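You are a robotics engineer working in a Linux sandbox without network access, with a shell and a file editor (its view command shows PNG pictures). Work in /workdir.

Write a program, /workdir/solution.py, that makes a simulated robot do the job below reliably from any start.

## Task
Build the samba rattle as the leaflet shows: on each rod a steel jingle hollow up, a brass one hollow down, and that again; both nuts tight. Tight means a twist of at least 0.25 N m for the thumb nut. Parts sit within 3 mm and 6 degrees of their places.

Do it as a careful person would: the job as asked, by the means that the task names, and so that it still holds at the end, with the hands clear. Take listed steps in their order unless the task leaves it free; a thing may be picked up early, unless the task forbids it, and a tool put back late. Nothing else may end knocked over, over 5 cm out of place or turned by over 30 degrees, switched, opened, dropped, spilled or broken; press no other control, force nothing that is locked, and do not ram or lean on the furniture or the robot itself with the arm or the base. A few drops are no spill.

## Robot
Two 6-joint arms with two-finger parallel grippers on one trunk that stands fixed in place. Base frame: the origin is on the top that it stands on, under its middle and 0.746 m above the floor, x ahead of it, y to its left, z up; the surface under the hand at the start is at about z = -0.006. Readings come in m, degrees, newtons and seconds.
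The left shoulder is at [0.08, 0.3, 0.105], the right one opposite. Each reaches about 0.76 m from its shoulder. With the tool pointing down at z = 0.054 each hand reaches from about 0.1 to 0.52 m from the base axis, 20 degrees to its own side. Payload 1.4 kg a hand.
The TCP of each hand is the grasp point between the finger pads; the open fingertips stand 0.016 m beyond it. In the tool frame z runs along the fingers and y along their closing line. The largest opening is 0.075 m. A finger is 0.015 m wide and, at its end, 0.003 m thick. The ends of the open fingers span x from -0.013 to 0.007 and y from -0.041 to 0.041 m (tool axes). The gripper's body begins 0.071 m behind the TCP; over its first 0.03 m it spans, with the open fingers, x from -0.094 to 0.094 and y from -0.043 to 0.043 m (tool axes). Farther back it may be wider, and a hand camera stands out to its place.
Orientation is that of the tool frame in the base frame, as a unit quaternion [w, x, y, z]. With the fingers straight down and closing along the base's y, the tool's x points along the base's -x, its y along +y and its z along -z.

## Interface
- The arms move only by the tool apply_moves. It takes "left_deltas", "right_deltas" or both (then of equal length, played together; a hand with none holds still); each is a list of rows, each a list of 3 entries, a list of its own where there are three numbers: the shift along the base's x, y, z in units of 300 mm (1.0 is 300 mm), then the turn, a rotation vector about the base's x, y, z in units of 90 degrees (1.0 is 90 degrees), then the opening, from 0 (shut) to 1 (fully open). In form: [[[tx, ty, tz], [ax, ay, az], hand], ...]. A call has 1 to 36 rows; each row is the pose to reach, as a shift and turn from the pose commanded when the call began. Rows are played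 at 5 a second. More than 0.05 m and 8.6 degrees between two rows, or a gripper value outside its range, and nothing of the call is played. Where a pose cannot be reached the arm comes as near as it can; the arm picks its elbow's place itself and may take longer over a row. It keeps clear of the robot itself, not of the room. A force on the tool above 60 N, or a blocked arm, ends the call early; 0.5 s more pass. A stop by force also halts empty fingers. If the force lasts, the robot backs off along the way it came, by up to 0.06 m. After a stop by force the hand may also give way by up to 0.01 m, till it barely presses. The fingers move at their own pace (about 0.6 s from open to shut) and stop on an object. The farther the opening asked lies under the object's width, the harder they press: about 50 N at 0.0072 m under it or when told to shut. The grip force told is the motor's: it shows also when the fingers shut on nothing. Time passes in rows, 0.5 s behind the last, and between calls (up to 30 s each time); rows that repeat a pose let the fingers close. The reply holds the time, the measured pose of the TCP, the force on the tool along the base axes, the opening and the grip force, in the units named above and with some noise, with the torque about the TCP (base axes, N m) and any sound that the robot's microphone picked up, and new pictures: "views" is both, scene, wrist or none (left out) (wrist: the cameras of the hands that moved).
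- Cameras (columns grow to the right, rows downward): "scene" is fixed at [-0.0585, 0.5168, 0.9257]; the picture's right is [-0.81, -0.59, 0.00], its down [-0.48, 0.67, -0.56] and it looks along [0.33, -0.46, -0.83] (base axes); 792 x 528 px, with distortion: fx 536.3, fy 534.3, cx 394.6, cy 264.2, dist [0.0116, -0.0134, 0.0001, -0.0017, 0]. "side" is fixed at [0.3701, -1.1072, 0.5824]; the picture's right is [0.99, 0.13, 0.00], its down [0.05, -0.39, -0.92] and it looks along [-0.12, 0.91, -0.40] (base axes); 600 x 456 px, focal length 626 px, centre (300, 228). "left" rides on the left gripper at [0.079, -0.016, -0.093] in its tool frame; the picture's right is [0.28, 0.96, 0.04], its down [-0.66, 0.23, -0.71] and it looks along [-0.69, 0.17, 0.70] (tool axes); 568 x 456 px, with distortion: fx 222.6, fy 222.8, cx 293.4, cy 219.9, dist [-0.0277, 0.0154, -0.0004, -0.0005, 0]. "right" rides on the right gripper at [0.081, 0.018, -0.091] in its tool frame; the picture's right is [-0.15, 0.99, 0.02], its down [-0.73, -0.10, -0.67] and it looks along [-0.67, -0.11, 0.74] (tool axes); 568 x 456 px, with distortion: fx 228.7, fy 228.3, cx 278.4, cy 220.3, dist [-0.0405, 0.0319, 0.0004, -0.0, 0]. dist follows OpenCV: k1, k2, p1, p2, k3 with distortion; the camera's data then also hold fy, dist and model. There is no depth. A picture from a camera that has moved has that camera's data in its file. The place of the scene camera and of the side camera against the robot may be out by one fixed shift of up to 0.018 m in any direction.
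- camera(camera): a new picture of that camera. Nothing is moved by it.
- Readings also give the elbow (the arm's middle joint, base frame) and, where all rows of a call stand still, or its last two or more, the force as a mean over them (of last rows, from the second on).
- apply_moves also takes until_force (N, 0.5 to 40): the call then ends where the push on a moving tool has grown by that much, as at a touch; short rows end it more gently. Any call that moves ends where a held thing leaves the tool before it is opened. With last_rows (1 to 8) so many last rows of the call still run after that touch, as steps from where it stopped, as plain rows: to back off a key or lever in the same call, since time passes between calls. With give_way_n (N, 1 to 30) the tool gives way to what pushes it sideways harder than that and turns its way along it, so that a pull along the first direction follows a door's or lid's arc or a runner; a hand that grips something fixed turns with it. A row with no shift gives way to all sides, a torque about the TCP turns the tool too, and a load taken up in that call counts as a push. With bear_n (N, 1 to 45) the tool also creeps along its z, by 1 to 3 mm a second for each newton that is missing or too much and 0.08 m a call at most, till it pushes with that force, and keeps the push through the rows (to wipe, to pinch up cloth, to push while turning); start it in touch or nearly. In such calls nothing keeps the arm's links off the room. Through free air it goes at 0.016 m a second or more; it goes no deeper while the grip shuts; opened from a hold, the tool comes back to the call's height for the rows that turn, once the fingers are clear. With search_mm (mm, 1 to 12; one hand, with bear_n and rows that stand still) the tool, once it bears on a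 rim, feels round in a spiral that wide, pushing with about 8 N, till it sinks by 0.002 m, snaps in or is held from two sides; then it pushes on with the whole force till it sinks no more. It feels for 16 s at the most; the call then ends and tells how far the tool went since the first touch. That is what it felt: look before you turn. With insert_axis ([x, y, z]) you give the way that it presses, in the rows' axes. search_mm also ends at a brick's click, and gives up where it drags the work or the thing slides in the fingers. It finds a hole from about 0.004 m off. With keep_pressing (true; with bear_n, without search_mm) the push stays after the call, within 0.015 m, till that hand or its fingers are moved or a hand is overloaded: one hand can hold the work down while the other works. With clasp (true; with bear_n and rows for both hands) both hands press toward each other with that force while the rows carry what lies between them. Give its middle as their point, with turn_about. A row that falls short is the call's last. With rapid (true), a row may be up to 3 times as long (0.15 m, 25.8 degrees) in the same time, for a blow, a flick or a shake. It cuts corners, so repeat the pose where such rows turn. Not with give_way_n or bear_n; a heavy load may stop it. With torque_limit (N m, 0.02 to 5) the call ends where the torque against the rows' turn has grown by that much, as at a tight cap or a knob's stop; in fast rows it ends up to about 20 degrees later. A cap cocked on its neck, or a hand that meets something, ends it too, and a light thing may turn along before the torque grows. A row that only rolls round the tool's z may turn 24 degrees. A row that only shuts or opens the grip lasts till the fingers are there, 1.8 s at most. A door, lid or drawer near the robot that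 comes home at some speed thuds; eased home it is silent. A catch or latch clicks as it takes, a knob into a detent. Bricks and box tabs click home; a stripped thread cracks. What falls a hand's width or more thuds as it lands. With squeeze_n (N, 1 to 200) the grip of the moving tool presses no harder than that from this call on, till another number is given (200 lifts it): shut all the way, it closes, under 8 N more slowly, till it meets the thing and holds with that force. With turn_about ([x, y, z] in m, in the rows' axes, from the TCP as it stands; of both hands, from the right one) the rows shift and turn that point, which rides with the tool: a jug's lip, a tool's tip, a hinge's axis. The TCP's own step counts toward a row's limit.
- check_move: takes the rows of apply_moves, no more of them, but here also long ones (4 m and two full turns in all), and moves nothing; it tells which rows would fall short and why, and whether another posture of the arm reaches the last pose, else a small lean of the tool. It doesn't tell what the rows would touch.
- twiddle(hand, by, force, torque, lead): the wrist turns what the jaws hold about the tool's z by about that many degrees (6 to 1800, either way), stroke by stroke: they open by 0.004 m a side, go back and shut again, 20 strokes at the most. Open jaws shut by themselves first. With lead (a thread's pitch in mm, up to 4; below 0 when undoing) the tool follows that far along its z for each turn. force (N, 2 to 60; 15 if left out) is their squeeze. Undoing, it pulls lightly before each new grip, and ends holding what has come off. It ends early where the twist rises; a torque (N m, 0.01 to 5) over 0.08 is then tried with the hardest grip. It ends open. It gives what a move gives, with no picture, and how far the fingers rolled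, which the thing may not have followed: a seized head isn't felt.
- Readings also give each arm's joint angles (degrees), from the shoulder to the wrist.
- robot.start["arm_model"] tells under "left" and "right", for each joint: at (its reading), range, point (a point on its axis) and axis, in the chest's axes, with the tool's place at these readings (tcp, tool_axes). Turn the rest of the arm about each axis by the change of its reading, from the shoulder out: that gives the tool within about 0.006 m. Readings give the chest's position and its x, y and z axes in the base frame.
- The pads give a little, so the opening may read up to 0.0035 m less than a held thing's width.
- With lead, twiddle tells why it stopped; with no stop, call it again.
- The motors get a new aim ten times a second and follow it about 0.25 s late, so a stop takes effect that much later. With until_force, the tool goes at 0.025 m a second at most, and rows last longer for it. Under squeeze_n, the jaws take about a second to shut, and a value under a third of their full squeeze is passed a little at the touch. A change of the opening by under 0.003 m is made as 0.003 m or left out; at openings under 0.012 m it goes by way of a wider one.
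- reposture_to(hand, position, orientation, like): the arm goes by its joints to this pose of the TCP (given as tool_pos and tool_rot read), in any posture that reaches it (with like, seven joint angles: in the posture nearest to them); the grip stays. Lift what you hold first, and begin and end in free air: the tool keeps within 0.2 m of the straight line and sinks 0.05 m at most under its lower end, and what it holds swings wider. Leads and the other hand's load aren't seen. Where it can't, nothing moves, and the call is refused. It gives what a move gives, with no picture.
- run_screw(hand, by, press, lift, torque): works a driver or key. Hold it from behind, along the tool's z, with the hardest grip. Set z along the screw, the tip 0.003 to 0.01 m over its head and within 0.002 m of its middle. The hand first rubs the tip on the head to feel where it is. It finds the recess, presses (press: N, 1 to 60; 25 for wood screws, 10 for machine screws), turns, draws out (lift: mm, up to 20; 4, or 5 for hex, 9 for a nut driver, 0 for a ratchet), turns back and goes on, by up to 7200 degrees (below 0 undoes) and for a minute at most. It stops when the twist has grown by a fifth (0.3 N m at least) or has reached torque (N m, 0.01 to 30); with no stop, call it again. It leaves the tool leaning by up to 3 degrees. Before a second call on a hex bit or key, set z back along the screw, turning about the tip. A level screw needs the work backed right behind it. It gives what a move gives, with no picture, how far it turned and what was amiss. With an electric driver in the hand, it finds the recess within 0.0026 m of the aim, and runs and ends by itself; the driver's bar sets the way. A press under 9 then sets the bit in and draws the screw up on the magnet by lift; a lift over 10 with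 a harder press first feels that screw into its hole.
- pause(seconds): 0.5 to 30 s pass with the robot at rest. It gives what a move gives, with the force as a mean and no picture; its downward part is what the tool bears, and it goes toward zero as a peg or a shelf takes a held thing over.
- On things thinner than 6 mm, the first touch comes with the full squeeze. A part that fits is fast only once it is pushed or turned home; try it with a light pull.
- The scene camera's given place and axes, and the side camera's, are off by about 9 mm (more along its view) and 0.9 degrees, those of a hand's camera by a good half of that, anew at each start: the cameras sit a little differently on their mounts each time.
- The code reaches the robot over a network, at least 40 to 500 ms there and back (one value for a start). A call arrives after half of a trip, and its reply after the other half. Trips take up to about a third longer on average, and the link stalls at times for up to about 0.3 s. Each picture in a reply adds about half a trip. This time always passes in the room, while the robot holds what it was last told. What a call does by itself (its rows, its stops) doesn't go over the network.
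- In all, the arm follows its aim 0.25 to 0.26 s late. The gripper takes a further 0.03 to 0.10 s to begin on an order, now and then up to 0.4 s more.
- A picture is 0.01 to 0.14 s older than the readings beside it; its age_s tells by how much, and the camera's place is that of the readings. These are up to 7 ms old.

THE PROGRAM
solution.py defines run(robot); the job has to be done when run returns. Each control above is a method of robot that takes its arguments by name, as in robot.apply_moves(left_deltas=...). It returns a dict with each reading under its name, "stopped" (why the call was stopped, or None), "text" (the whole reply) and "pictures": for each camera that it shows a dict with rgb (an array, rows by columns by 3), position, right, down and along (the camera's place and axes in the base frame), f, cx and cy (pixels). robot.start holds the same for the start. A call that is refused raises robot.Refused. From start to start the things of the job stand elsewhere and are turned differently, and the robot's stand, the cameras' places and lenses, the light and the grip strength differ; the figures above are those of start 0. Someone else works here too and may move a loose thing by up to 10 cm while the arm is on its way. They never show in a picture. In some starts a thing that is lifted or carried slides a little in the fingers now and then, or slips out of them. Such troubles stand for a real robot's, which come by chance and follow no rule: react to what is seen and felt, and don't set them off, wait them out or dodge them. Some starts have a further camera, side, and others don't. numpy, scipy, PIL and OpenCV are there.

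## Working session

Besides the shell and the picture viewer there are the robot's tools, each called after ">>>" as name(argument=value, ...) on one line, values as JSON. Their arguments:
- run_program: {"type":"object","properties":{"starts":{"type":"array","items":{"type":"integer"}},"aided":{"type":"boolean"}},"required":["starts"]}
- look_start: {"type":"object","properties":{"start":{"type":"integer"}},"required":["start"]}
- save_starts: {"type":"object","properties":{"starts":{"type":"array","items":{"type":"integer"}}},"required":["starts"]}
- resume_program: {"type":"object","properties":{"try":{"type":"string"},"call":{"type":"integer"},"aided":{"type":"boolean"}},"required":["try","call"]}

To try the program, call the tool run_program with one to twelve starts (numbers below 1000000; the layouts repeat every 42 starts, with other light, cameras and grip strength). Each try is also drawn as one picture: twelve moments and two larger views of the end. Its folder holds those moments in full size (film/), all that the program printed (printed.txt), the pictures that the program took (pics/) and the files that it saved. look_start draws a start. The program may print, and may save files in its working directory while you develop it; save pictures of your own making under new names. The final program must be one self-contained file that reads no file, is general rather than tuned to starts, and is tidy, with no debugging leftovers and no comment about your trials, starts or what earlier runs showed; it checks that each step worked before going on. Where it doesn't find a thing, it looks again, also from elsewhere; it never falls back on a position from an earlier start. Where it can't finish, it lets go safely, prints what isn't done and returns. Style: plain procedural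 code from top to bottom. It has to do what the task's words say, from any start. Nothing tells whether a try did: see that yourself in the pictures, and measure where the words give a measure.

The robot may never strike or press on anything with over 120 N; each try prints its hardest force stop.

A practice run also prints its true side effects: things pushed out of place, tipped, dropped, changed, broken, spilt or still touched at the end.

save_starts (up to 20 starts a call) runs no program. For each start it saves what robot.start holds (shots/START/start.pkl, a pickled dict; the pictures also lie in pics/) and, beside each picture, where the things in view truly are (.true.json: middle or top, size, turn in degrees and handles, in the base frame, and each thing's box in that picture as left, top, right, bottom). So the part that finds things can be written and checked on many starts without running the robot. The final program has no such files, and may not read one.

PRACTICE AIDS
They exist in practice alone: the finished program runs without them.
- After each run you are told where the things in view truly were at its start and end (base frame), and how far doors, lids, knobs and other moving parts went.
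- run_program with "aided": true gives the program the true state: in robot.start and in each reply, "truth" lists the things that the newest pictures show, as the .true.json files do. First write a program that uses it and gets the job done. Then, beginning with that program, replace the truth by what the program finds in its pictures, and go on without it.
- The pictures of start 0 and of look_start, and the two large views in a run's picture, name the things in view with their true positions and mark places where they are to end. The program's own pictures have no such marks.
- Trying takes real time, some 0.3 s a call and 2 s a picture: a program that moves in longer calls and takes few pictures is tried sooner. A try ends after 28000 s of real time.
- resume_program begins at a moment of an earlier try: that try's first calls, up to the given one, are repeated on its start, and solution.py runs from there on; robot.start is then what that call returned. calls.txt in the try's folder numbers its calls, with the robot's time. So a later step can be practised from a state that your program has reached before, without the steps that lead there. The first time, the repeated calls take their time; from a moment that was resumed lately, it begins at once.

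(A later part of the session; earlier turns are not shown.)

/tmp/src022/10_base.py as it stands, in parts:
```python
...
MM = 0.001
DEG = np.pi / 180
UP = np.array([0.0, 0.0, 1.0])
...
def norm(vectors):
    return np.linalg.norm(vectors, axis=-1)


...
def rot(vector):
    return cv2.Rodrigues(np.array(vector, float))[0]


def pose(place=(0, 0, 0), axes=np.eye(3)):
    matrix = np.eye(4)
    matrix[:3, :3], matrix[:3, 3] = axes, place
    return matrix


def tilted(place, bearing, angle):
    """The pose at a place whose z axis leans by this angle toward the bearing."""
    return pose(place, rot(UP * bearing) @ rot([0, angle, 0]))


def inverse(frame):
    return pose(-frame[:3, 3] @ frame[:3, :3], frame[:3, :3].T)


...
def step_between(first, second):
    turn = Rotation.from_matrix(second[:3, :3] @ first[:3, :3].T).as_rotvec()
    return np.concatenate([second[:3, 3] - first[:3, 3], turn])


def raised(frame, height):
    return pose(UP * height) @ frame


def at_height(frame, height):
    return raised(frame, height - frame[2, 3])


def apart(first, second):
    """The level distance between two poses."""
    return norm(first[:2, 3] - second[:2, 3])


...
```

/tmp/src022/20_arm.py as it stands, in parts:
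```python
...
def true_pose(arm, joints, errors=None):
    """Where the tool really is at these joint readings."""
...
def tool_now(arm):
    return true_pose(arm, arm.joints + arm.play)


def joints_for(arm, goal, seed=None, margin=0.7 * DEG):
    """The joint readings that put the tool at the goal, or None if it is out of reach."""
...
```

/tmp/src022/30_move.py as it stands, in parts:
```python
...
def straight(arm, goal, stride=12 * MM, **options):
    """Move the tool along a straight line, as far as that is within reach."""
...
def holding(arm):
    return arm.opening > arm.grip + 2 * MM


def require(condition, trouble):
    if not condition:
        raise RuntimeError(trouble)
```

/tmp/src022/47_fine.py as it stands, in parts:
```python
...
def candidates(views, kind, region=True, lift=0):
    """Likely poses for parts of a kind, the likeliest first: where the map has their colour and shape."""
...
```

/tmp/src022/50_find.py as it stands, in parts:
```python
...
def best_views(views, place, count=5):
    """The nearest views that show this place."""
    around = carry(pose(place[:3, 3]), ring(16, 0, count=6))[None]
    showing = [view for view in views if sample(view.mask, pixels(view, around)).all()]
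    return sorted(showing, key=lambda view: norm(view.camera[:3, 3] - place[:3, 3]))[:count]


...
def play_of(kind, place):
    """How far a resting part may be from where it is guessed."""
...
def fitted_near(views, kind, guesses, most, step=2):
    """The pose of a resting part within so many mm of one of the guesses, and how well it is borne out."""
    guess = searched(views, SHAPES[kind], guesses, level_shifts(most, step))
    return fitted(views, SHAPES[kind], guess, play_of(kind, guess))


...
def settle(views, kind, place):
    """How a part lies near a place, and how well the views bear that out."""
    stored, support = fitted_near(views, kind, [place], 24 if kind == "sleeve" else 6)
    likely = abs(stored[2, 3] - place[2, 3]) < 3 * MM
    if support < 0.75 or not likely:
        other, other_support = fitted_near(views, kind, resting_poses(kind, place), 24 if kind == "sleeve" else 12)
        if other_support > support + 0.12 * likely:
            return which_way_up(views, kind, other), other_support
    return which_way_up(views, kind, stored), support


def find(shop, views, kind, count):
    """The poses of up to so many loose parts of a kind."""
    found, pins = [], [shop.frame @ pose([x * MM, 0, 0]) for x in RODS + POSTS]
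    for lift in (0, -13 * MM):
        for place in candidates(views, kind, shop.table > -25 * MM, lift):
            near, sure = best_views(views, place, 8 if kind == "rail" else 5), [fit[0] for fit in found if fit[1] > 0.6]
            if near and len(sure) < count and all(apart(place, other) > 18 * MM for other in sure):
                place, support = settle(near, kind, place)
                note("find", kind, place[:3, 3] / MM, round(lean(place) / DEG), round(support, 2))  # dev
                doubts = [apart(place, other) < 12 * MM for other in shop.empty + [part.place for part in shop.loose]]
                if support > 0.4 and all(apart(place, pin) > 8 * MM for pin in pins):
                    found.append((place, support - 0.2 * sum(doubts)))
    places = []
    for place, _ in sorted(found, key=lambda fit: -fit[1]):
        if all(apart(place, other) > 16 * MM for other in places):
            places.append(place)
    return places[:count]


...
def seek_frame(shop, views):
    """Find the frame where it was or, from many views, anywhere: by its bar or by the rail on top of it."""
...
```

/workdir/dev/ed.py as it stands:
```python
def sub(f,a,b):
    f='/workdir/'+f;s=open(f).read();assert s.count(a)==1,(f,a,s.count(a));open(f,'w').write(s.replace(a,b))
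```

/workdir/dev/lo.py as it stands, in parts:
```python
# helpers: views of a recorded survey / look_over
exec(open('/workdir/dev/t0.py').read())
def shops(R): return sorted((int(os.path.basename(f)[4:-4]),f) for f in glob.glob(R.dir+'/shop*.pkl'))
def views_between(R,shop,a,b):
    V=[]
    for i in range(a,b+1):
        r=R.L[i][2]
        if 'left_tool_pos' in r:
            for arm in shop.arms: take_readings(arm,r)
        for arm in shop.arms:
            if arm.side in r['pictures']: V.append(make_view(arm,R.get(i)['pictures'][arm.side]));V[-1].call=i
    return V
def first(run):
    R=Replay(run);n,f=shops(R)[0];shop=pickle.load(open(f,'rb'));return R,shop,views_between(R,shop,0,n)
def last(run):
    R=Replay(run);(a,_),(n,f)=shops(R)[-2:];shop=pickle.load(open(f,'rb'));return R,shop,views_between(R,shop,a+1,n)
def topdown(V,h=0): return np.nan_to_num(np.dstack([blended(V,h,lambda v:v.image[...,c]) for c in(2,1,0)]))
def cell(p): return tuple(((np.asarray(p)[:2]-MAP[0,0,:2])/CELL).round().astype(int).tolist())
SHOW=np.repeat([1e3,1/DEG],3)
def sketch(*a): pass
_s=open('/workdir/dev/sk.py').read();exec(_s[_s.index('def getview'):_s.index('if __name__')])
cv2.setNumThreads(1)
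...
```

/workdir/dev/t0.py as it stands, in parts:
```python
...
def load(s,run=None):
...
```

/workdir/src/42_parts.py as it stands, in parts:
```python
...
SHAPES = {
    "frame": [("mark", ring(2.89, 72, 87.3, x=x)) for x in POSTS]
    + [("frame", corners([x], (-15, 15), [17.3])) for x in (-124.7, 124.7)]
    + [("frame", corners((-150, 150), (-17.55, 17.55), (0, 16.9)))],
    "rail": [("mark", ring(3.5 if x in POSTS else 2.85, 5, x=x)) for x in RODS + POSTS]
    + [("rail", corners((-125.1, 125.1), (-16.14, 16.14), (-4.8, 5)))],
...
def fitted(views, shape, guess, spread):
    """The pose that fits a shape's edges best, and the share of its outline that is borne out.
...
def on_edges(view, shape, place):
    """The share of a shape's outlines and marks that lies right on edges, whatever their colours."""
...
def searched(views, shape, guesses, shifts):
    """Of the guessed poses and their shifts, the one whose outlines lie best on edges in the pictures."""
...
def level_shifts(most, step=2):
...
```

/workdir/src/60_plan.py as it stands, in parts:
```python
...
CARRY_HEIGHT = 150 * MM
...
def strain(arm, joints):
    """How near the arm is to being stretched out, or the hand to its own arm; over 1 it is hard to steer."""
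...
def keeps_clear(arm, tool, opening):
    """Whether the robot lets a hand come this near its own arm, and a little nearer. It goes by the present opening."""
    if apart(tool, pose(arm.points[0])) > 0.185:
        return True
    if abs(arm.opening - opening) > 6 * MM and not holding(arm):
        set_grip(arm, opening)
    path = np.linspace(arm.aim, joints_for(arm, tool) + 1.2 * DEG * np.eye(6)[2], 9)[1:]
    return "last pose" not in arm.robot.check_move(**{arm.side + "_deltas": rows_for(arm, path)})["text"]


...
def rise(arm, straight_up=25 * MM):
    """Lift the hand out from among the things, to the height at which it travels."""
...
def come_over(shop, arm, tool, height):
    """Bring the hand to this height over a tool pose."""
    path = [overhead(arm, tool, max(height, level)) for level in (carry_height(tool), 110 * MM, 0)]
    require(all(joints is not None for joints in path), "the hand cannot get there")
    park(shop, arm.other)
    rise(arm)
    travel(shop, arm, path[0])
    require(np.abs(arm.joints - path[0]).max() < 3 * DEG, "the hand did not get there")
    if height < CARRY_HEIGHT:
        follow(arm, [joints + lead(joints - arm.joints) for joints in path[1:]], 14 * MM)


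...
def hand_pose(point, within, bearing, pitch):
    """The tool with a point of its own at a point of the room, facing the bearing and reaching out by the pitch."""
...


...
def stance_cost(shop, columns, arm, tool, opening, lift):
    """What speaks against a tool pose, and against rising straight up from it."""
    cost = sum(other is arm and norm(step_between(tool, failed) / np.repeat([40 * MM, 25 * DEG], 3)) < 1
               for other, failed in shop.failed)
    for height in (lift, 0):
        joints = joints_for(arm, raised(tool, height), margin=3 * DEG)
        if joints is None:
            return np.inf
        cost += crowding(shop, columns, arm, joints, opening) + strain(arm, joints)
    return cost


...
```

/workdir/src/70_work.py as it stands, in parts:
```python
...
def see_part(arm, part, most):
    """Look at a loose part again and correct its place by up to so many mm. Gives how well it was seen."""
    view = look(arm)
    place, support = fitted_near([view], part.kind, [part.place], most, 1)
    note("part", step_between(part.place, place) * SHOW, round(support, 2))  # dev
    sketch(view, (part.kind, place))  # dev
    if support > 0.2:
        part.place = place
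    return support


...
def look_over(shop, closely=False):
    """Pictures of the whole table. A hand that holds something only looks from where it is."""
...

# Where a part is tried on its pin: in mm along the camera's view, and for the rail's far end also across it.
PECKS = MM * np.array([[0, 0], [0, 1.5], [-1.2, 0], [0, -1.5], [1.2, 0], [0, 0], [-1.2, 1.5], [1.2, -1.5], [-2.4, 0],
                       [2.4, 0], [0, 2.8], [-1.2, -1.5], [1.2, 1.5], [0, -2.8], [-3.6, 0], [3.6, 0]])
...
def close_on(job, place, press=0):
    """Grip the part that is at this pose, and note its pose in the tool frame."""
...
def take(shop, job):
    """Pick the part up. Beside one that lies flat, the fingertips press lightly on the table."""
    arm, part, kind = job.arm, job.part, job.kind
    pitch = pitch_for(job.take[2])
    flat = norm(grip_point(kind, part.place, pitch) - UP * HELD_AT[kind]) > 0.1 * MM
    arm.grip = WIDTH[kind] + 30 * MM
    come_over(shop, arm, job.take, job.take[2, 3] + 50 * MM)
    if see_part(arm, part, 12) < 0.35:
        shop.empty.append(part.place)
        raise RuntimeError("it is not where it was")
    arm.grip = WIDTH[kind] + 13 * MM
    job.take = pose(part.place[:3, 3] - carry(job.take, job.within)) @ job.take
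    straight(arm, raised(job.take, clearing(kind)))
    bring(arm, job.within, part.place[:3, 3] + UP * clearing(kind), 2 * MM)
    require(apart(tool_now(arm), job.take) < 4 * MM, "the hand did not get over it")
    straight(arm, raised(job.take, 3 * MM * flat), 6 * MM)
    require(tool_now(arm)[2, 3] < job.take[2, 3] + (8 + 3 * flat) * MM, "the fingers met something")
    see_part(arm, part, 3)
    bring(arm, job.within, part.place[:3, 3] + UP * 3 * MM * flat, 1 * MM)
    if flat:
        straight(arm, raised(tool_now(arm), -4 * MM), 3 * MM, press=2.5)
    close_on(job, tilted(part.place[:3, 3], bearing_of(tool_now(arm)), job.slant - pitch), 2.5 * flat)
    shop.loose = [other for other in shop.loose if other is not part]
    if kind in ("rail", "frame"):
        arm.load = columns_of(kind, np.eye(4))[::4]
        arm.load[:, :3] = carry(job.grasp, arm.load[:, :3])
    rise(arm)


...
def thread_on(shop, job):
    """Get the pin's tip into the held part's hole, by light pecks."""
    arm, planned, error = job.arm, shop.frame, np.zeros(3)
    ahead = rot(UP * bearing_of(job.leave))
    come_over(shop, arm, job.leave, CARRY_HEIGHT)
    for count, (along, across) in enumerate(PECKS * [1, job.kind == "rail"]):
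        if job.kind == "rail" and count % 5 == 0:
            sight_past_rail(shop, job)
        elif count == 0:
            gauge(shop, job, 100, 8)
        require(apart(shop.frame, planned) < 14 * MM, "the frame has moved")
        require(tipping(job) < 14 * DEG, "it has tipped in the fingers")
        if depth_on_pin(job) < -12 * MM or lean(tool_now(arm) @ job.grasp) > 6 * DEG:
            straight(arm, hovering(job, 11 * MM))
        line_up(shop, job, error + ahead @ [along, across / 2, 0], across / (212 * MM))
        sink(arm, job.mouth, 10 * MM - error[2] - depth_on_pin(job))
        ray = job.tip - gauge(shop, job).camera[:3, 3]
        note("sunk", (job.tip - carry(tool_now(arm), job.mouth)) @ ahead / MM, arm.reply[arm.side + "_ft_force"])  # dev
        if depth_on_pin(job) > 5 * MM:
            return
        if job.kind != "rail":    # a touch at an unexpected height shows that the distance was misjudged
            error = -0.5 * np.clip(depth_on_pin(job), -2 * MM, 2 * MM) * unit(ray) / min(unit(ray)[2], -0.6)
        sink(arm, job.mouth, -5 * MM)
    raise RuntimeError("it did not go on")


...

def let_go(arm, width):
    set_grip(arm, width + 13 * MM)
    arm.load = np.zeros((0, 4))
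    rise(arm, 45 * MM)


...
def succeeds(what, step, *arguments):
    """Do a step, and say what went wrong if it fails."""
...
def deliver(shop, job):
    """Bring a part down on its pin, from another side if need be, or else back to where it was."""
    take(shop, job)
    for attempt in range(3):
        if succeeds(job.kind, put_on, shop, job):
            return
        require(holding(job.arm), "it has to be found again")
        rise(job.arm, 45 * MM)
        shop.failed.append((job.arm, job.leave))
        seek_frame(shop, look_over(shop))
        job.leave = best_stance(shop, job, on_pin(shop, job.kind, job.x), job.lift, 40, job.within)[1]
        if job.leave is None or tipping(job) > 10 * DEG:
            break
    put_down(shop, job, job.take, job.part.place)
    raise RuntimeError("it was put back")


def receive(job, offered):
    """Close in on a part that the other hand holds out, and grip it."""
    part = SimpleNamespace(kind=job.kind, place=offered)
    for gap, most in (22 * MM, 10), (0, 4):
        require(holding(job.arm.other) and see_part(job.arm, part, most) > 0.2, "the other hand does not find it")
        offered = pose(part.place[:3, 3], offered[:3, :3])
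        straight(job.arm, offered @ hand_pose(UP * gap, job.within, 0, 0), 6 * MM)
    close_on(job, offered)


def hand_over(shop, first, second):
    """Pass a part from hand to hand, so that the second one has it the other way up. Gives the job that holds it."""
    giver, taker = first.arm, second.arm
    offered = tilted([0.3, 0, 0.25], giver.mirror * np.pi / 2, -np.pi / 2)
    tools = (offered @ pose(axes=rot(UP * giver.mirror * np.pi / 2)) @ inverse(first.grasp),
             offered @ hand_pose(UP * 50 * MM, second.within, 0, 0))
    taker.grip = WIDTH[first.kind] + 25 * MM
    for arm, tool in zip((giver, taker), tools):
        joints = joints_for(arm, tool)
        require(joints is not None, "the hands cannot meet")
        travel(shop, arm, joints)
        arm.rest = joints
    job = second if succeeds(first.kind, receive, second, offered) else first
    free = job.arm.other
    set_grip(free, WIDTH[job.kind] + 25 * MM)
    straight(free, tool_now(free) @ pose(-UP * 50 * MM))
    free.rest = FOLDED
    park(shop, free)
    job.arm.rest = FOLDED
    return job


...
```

```bash
cd /workdir && cat > dev/find_eval.py <<'E'
exec(open('/workdir/dev/lo.py').read())
out=[]
for s in list(range(42))[int(sys.argv[1])::2]:
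    runs=[os.path.basename(d) for d in sorted(glob.glob(f'/workdir/runs/*_start{s}')) if os.path.exists(d+'/shop55.pkl')]
    if not runs: continue
    R,shop,V=first(runs[-1])
    for k in ('nut','sleeve'):
        for place in candidates(V,k,shop.table>-25*MM)[:7]:
            near=best_views(V,place)
            if not near: continue
            p,su=settle(near,k,place)
            e=np.mean([on_edges(v,SHAPES[k],p) for v in near])
            true=any(apart(p,q.place)<8*MM for q in shop.loose if q.kind==k)
            out.append((s,k,true,su,e,p[:3,3]/MM))
pickle.dump(out,open(f'/tmp/fe{sys.argv[1]}.pkl','wb'))
E
(python3 dev/find_eval.py 0 & python3 dev/find_eval.py 1; wait); python3 - <<'E'
import pickle,numpy as np
O=pickle.load(open('/tmp/fe0.pkl','rb'))+pickle.load(open('/tmp/fe1.pkl','rb'))
for k in('nut','sleeve'):
    for t in(True,False):
        v=sorted([(round((o[3]+o[4])/2,2),round(o[3],2),round(o[4],2),o[0]) for o in O if o[1]==k and o[2]==t],reverse=not t)
        print(k,t,len(v),[tuple(map(float,x)) for x in v[:6]])
E
```

```text
nut True 78 [(0.64, 0.75, 0.53, 13.0), (0.65, 0.76, 0.54, 19.0), (0.65, 0.81, 0.49, 5.0), (0.66, 0.72, 0.6, 26.0), (0.66, 0.8, 0.51, 34.0), (0.67, 0.79, 0.56, 23.0)]
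nut False 193 [(0.41, 0.46, 0.36, 28.0), (0.4, 0.5, 0.31, 8.0), (0.4, 0.5, 0.31, 6.0), (0.4, 0.49, 0.32, 39.0), (0.4, 0.46, 0.34, 29.0), (0.39, 0.45, 0.33, 25.0)]
sleeve True 141 [(0.39, 0.4, 0.37, 9.0), (0.42, 0.5, 0.34, 3.0), (0.43, 0.53, 0.33, 12.0), (0.43, 0.53, 0.33, 12.0), (0.47, 0.52, 0.41, 3.0), (0.48, 0.53, 0.43, 38.0)]
sleeve False 3 [(0.45, 0.55, 0.36, 14.0), (0.34, 0.4, 0.28, 24.0), (0.15, 0.11, 0.18, 26.0)]
```

```bash
cd /workdir && python3 - <<'E'
exec(open('dev/ed.py').read())
sub('src/50_find.py','''    guess = searched(views, SHAPES[kind], guesses, level_shifts(most, step))
    return fitted(views, SHAPES[kind], guess, play_of(kind, guess))
''','''    shape, fits = SHAPES[kind], []
    for guess in guesses[0], searched(views, shape, guesses, level_shifts(most, step)):
        place, support = fitted(views, shape, guess, play_of(kind, guess))
        fits.append((place, (support + np.mean([on_edges(view, shape, place) for view in views])) / 2))
    return max(fits, key=lambda fit: fit[1])
''')
sub('src/50_find.py','if support < 0.75 or not likely','if support < 0.68 or not likely')
sub('src/50_find.py','support + 0.12 * likely','support + 0.1 * likely')
sub('src/50_find.py','if support > 0.4 and all','if support > 0.42 and all')
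sub('src/70_work.py','''    if support > 0.2:
        part.place = place''','''    if support > 0.25:
        part.place = place''')
sub('src/70_work.py','see_part(arm, part, 12) < 0.35','see_part(arm, part, 12) < 0.33')
sub('src/70_work.py','enumerate(PECKS * [1, job.kind == "rail"])','enumerate(PECKS)')
sub('src/70_work.py',"in mm along the camera's view, and for the rail's far end also across it.","in mm along the camera's view, and across it at the rail's far end.")
sub('src/60_plan.py','require(np.abs(arm.joints - path[0]).max() < 3 * DEG, "the hand did not get there")','require(alike(tool_now(arm), true_pose(arm, path[0]), 25 * MM, 8 * DEG), "the hand did not get there")')
sub('src/60_plan.py','''    cost = sum(other is arm and norm(step_between(tool, failed) / np.repeat([40 * MM, 25 * DEG], 3)) < 1
               for other, failed in shop.failed)''','''    cost = sum(other is arm and alike(tool, failed, 40 * MM, 25 * DEG) for other, failed in shop.failed)''')
sub('src/10_base.py','''def raised(frame, height):''','''def alike(first, second, distance, angle):
    return norm(step_between(first, second) / np.repeat([distance, angle], 3)) < 1


def raised(frame, height):''')
E
cat > /tmp/t.py <<'E'
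exec(open('/workdir/dev/lo.py').read())
for x,z in ((0.3,0.25),(0.27,0.25),(0.27,0.3),(0.25,0.3),(0.3,0.3)):
  J=[[],[],[]];bad=[0,0,0];st=[[],[],[]]
  for s in range(0,42):
    shop=pickle.load(open(f'/workdir/dev/cache/shop{s}.pkl','rb'))
    for giver in shop.arms:
      taker=giver.other
      for pitch in (0,6,-6):
        grasp=inverse(hand_pose(np.zeros(3),UP*12*MM,0,pitch*DEG))@tilted(np.zeros(3),0,np.pi)
        offered = tilted([x, 0, z], giver.mirror * np.pi / 2, -np.pi / 2)
        tools = (offered @ pose(axes=rot(UP * giver.mirror * np.pi / 2)) @ inverse(grasp),offered @ hand_pose(UP * 50 * MM, UP*10*MM, 0, 0))
        tools+=(tools[0]@pose(-UP*50*MM),)
        for i,(arm,tool,seed) in enumerate(zip((giver,taker,giver),tools,([23,-3,135,-45,23,91],[17,-19,137,-29,16,0],[23,-3,135,-45,23,91]))):
            q=joints_for(arm,tool,np.array(seed)*DEG)
            if q is None: bad[i]+=1
            else: J[i].append(q/DEG);st[i].append(strain(arm,q))
  print(x,z,bad)
  for j,s in zip(J,st): print('  ',np.min(j,0).round(),np.max(j,0).round(),round(max(s),2))
E
python3 /tmp/t.py
```

```text
0.3 0.25 [0, 0, 1]
   [ 21. -11. 124. -50.  13.  85.] [ 27.   9. 140. -38.  34.  97.] 0.0
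   [ 15. -25. 134. -35.  13.  -6.] [ 20. -12. 140. -25.  21.   6.] 0.0
   [ 12. -17. 127. -52.   5.  85.] [ 17.   7. 145. -37.  25.  98.] 0.0
0.27 0.25 [0, 0, 0]
   [ 23. -18. 131. -50.  15.  85.] [ 31.   4. 145. -39.  38.  97.] 0.0
   [ 17. -33. 138. -31.  15.  -6.] [ 23. -19. 144. -23.  24.   6.] 0.0
   [ 13. -25. 133. -51.   6.  85.] [ 20.   1. 150. -38.  27.  98.] 0.0
0.27 0.3 [0, 0, 0]
   [ 23. -22. 123. -37.  15.  85.] [ 31.  -1. 137. -26.  37.  97.] 0.0
   [ 17. -33. 128. -19.  15.  -6.] [ 23. -22. 133. -11.  24.   6.] 0.0
   [ 13. -29. 126. -37.   6.  85.] [ 20.  -4. 140. -24.  27.  98.] 0.0
0.25 0.3 [0, 0, 0]
   [ 24. -26. 127. -36.  17.  85.] [ 33.  -5. 139. -25.  40.  97.] 0.0
   [ 18. -38. 131. -16.  17.  -6.] [ 25. -26. 135.  -9.  26.   6.] 0.0
   [ 15. -34. 130. -36.   7.  85.] [ 22.  -9. 143. -22.  29.  98.] 0.0
0.3 0.3 [0, 0, 1]
   [ 21. -15. 117. -38.  13.  85.] [ 27.   4. 132. -26.  34.  97.] 0.0
   [ 15. -26. 124. -23.  13.  -6.] [ 20. -15. 129. -13.  21.   6.] 0.0
   [ 12. -21. 119. -39.   5.  85.] [ 17.   2. 136. -25.  25.  98.] 0.0
```

```bash
cd /workdir && python3 - <<'E'
exec(open('dev/ed.py').read())
sub('src/70_work.py','tilted([0.3, 0, 0.25], giver','tilted([0.27, 0, 0.28], giver')
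sub('src/70_work.py','''    for arm, tool in zip((giver, taker), tools):
        joints = joints_for(arm, tool)
''','''    for arm, tool, roll in zip((giver, taker), tools, (90, 0)):
        joints = joints_for(arm, tool, np.array([22, -18, 135, -25, 22, roll]) * DEG)
''')
E
cat runs/025_start2/printed.txt | tr '\n' ';'; echo; dev/n.sh 025_start2 700 770 "part|grip|TROU|!!|back"; cat runs/025_start16/printed.txt | tr '\n' ';'; echo; dev/n.sh 025_start16 0 999 "TROU|!!|PLAN"; cat runs/025_start11/printed.txt | tr '\n' ';'; echo;  dev/n.sh 025_start11 520 570 "part|grip|TROU|!!|back";python3 dev/sk.py 025_start2 3 2 160,100,420,320 735 738 747 749; cp /tmp/a.png /tmp/b.png;  python3 dev/sk.py 025_start11 3 2 160,100,420,320 68 70 269 538 549 551
```

```text
flip steel True;[192.   3.  -0.] 180;steel: the hands cannot meet;steel: it is not where it was;steel: the hands cannot meet;True;flip brass True;[122.  16.   4.] 179;brass: the hands cannot meet;brass: the hands cannot meet;True;nut: the fingers closed on nothing;flip nut True;[169.  97.  10.] 0;True;cpu 137;
705 part [-1.45  1.18  1.89 -0.36  0.41  0.68] 0.93
708 part [-1.15  0.93 -0.04 -0.36 -1.06 -0.37] 0.93
710 gripped 42.7 57.2 [-0.84  0.   14.59]
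735 part [-1.45  0.77  0.27 -0.01 -0.01  3.45] 0.51
738 part [-0.81  0.61  0.48  0.02 -0.01 -0.33] 0.33
741 gripped 23.3 45.4 [ 0.04  0.   10.18]
747 part [  2.01 -11.01   0.1    0.09 -10.87  -1.08] 0.47
749 part [ 0.4   0.87  0.18  0.2  -0.25 -0.85] 0.43
751 TROUBLE the fingers closed on nothing
760 back [-0.1  -0.25  0.52]
steel: the hands cannot meet;flip steel False;[389. 239.  25.] 1;True;flip brass True;[161.   2.   4.] 180;brass: the hands cannot meet;brass: the fingers met something;brass: it is not on the frame;True;nut: the hands cannot meet;flip nut False;[152. 172.  11.] 0;True;cpu 92;
66 TROUBLE the hands cannot meet
68 !! sound thud
125 PLAN steel 0 left (0, 0, 0.0)
249 TROUBLE the hands cannot meet
251 !! sound thud
398 PLAN brass 0 right (0, 0, 0.0)
402 !! apply_moves None ["row 2 (row 2: the arm would meet the robot's body; short by 0.006 m and 0.0 degrees)"]
406 !! apply_moves None ["row 4 (row 4: the arm would meet the robot's body; short by 0.004 m and 0.0 degrees)"]
406 TROUBLE the fingers met something
466 TROUBLE it is not on the frame
466 PLAN brass 0 left (0, 0, 0.15)
517 TROUBLE the hands cannot meet
519 !! sound thud
585 PLAN nut 106 left (0, 0, 0.07)
flip steel True;[270. -14.   1.] 179;True;flip brass True;[271. -21.   6.] 179;brass: the hands cannot meet;brass: the hands cannot meet;True;flip nut True;[270. -17.   6.] 180;nut: the hands cannot meet;True;cpu 115;
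535 part [-0.43 -1.06  1.26 -0.01 -0.02 -1.28] 0.61
538 part [-0.25 -0.21  0.07 -0.02 -0.   -1.15] 0.59
540 gripped 25.0 60.1 [0.54 0.   5.49]
549 part [  2.96   8.61   0.36   0.07 -10.76 -12.04] 0.46
551 part [ 0.3  -1.59  1.3   0.96  3.76 -0.17] 0.41
553 gripped 25.0 50.1 [2.67 0.   9.91]
563 back [ 0.23  0.39 -0.16]
```

View /tmp/b.png

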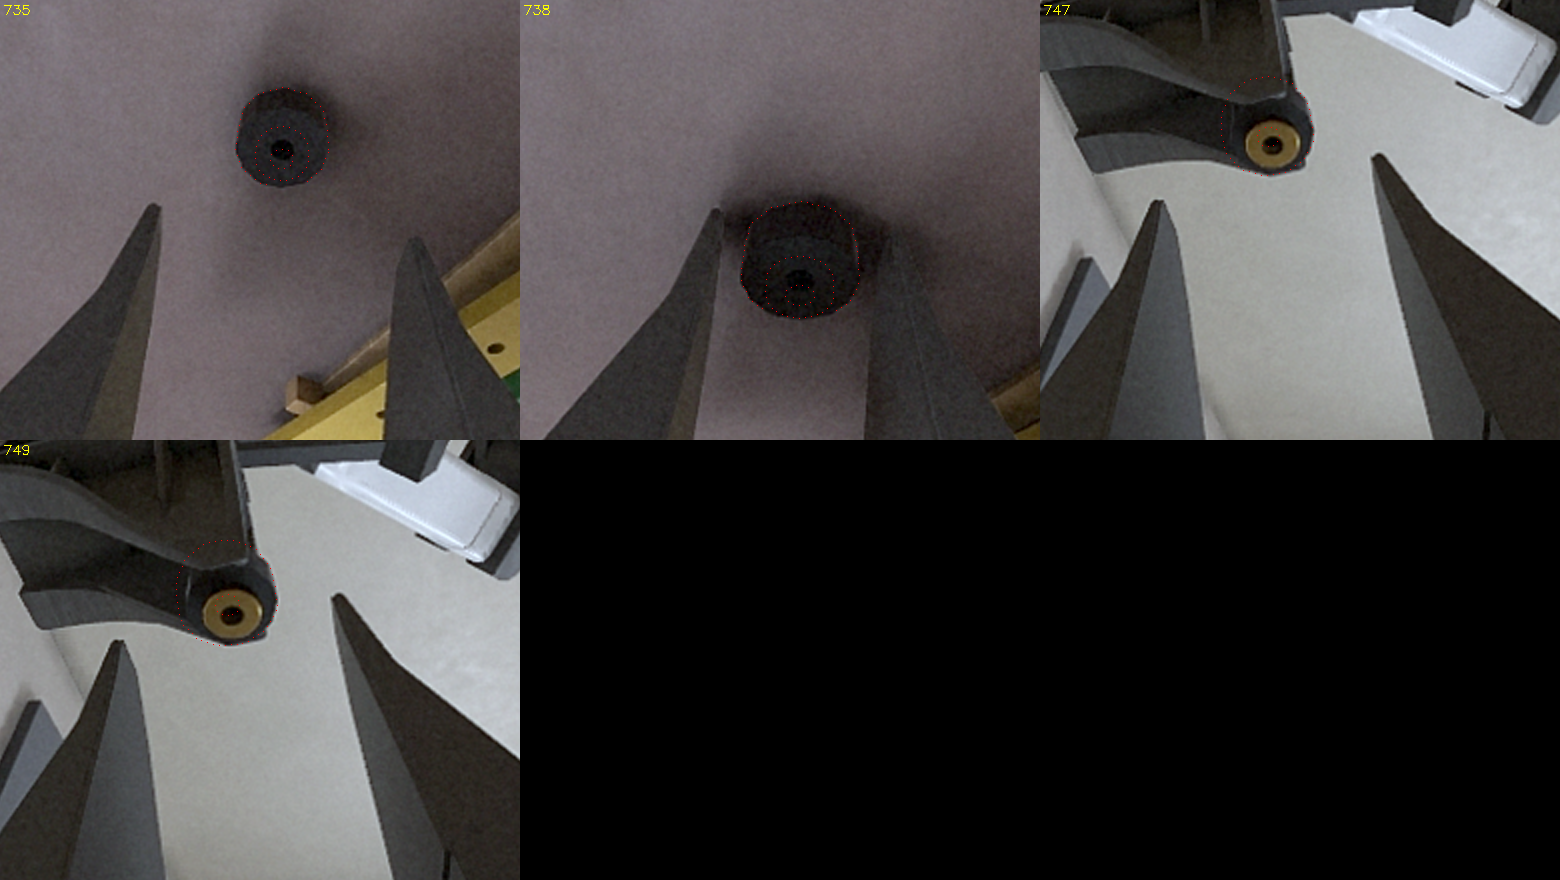

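View /tmp/a.png

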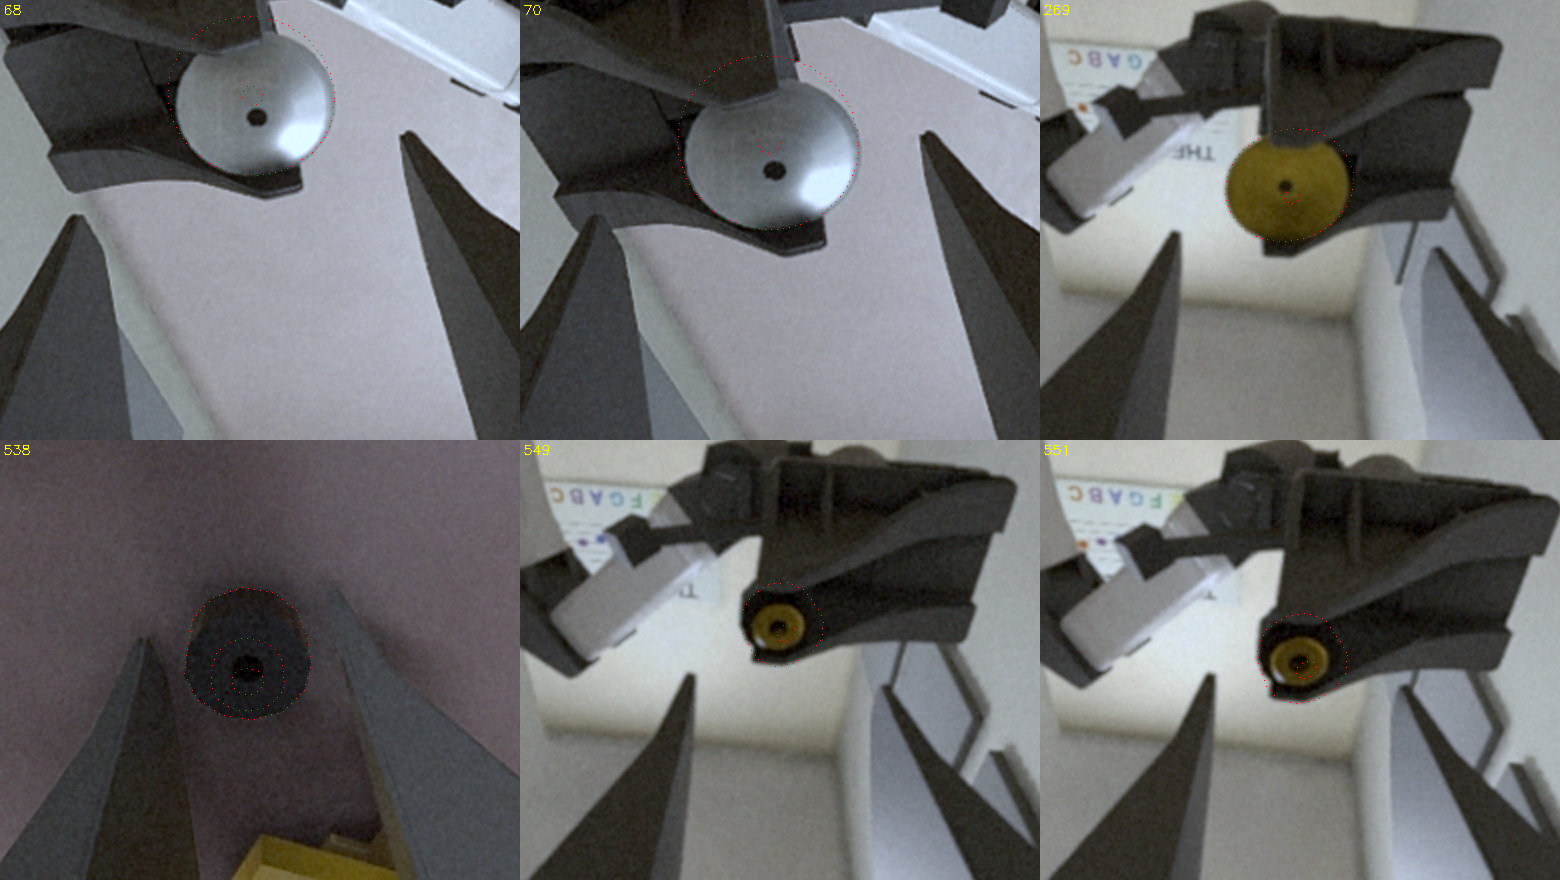

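```bash
cd /workdir && python3 - <<'E'
import pickle,glob,numpy as np
for f in sorted(glob.glob('runs/02[45]*/notes.txt')):
    L=pickle.load(open(f.replace('notes.txt','log.pkl'),'rb'));on=False
    for l in open(f):
        w=l.split()
        if w[1]=='part':
            on=L[int(w[0])][2]['sketch'][2][2,3]>0.2
        if on and w[1] in('part','gripped','TROUBLE','back'): print(f[5:16],l.strip()[:80])
E
```

```text
025_start11 68 part [-1.49 -4.68  0.54  4.06  0.24  4.36] 0.22
025_start11 70 part [ 0.03  4.9   1.27  7.15  1.06 -3.62] 0.2
025_start11 72 gripped 41.5 58.9 [-1.48  0.   10.4 ]
025_start11 80 back [-0.62  0.37 -0.32]
025_start11 155 part [-1.32 -2.16 -0.13 -0.43 -0.29  0.02] 0.45
025_start11 157 part [ 0.04  0.34  0.19 -0.36  0.27  0.45] 0.42
025_start11 159 gripped 42.8 59.5 [-0.57  0.   10.49]
025_start11 169 back [0.14 0.09 0.08]
025_start11 269 part [-1.23  8.85  1.8   3.39 -0.   -6.38] 0.53
025_start11 271 part [-0.09 -6.17  3.62 -1.2  -0.18  5.17] 0.69
025_start11 273 gripped 42.8 58.9 [ 2.24  0.   10.27]
025_start11 285 back [ 0.39 -0.51  2.7 ]
025_start11 549 part [  2.96   8.61   0.36   0.07 -10.76 -12.04] 0.46
025_start11 551 part [ 0.3  -1.59  1.3   0.96  3.76 -0.17] 0.41
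025_start11 553 gripped 25.0 50.1 [2.67 0.   9.91]
025_start11 563 back [ 0.23  0.39 -0.16]
025_start16 166 part [ 4.48  1.86 -0.42  3.12 -0.38  0.05] 0.81
025_start16 168 part [ 0.45 -0.62  0.35  0.12  0.14 -0.06] 0.76
025_start16 170 gripped 42.3 49.6 [ 1.75  0.   10.14]
025_start16 178 back [ 0.62 -1.21  0.68]
025_start16 323 part [-3.58 -3.54  3.96 -2.03 -0.53  0.62] 0.72
025_start16 325 part [ 0.44  0.63  0.41  0.56  0.28 -0.1 ] 0.75
025_start16 327 gripped 42.8 49.8 [2.17 0.   9.52]
025_start16 338 back [ 0.05 -1.04  0.47]
025_start2/ 69 part [ 4.39 -0.51 -1.26 -1.74 -0.19 -4.15] 0.5
025_start2/ 71 part [ 0.06 -2.61 -0.19 -0.9  -0.49  1.84] 0.52
025_start2/ 73 gripped 42.7 56.7 [-0.07  0.   10.26]
025_start2/ 82 back [ 0.11 -0.63  1.02]
025_start2/ 395 part [-4.5   2.14  4.73  1.79  0.2  -1.18] 0.79
025_start2/ 397 part [ 0.22 -0.77  0.04 -0.19  0.32  0.04] 0.73
025_start2/ 399 gripped 42.5 57.1 [-0.65  0.    8.85]
025_start2/ 408 back [ 0.18 -1.49  1.36]
025_start2/ 626 part [-2.88  6.15 -0.25  0.8  -1.02 -1.  ] 0.75
025_start2/ 628 part [ 0.77 -0.56  0.11 -0.23 -0.16  0.03] 0.74
025_start2/ 630 gripped 42.7 57.6 [4.29 0.   7.91]
025_start2/ 641 back [ 0.46 -0.44  2.44]
025_start2/ 747 part [  2.01 -11.01   0.1    0.09 -10.87  -1.08] 0.47
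025_start2/ 749 part [ 0.4   0.87  0.18  0.2  -0.25 -0.85] 0.43
025_start2/ 751 TROUBLE the fingers closed on nothing
025_start2/ 760 back [-0.1  -0.25  0.52]
```

```bash
cd /workdir && python3 - <<'E'
exec(open('dev/ed.py').read())
sub('src/70_work.py','''    for gap, most in (22 * MM, 10), (0, 4):
        require(holding(job.arm.other) and see_part(job.arm, part, most) > 0.2, "the other hand does not find it")
        offered = pose(part.place[:3, 3], offered[:3, :3])
        straight(job.arm, offered @ hand_pose(UP * gap, job.within, 0, 0), 6 * MM)
    close_on(job, offered)
''','''    for gap, most in (22 * MM, 8), (0, 3):
        require(holding(job.arm.other), "it slipped out of the fingers")
        see_part(job.arm, part, most)
        part.place = pose(np.clip((part.place - offered)[:3, 3], -5 * MM, 5 * MM)) @ offered
        straight(job.arm, part.place @ hand_pose(UP * gap, job.within, 0, 0), 6 * MM)
    close_on(job, part.place)
''')
sub('src/70_work.py','''def let_go(arm, width):
    set_grip''','''def let_go(arm, width):
    """Open the fingers and rise. What is still held high up is first lowered until it meets something."""
    if holding(arm) and tool_now(arm)[2, 3] > CARRY_HEIGHT - 15 * MM:
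        straight(arm, at_height(tool_now(arm), 25 * MM), until_force=8)
    set_grip''')
sub('src/70_work.py','''        seek_frame(shop, look_over(shop))
        job.leave =''','''        succeeds("frame", seek_frame, shop, look_over(shop))
        job.leave =''')
sub('src/60_plan.py','''    """Whether the robot lets a hand come this near its own arm, and a little nearer. It goes by the present opening."""
    if apart(tool, pose(arm.points[0])) > 0.185:''','''    """Whether the robot lets a hand come this near itself, and a little nearer. It goes by the present opening."""
    if apart(tool, pose(arm.points[0])) > 0.185 and apart(tool, pose()) > 0.21:''')
E
./build.sh && cp -r src /tmp/src026 && (python3 dev/mkshops.py x 22 30 19 & python3 dev/mkshops.py x 26 5 13; wait)
```

```text
22 17 12 (np.float64(0.64), 'brass') [('sleeve', 90)]
30 17 12 (np.float64(0.62), 'brass') [('nut', 90)]
```

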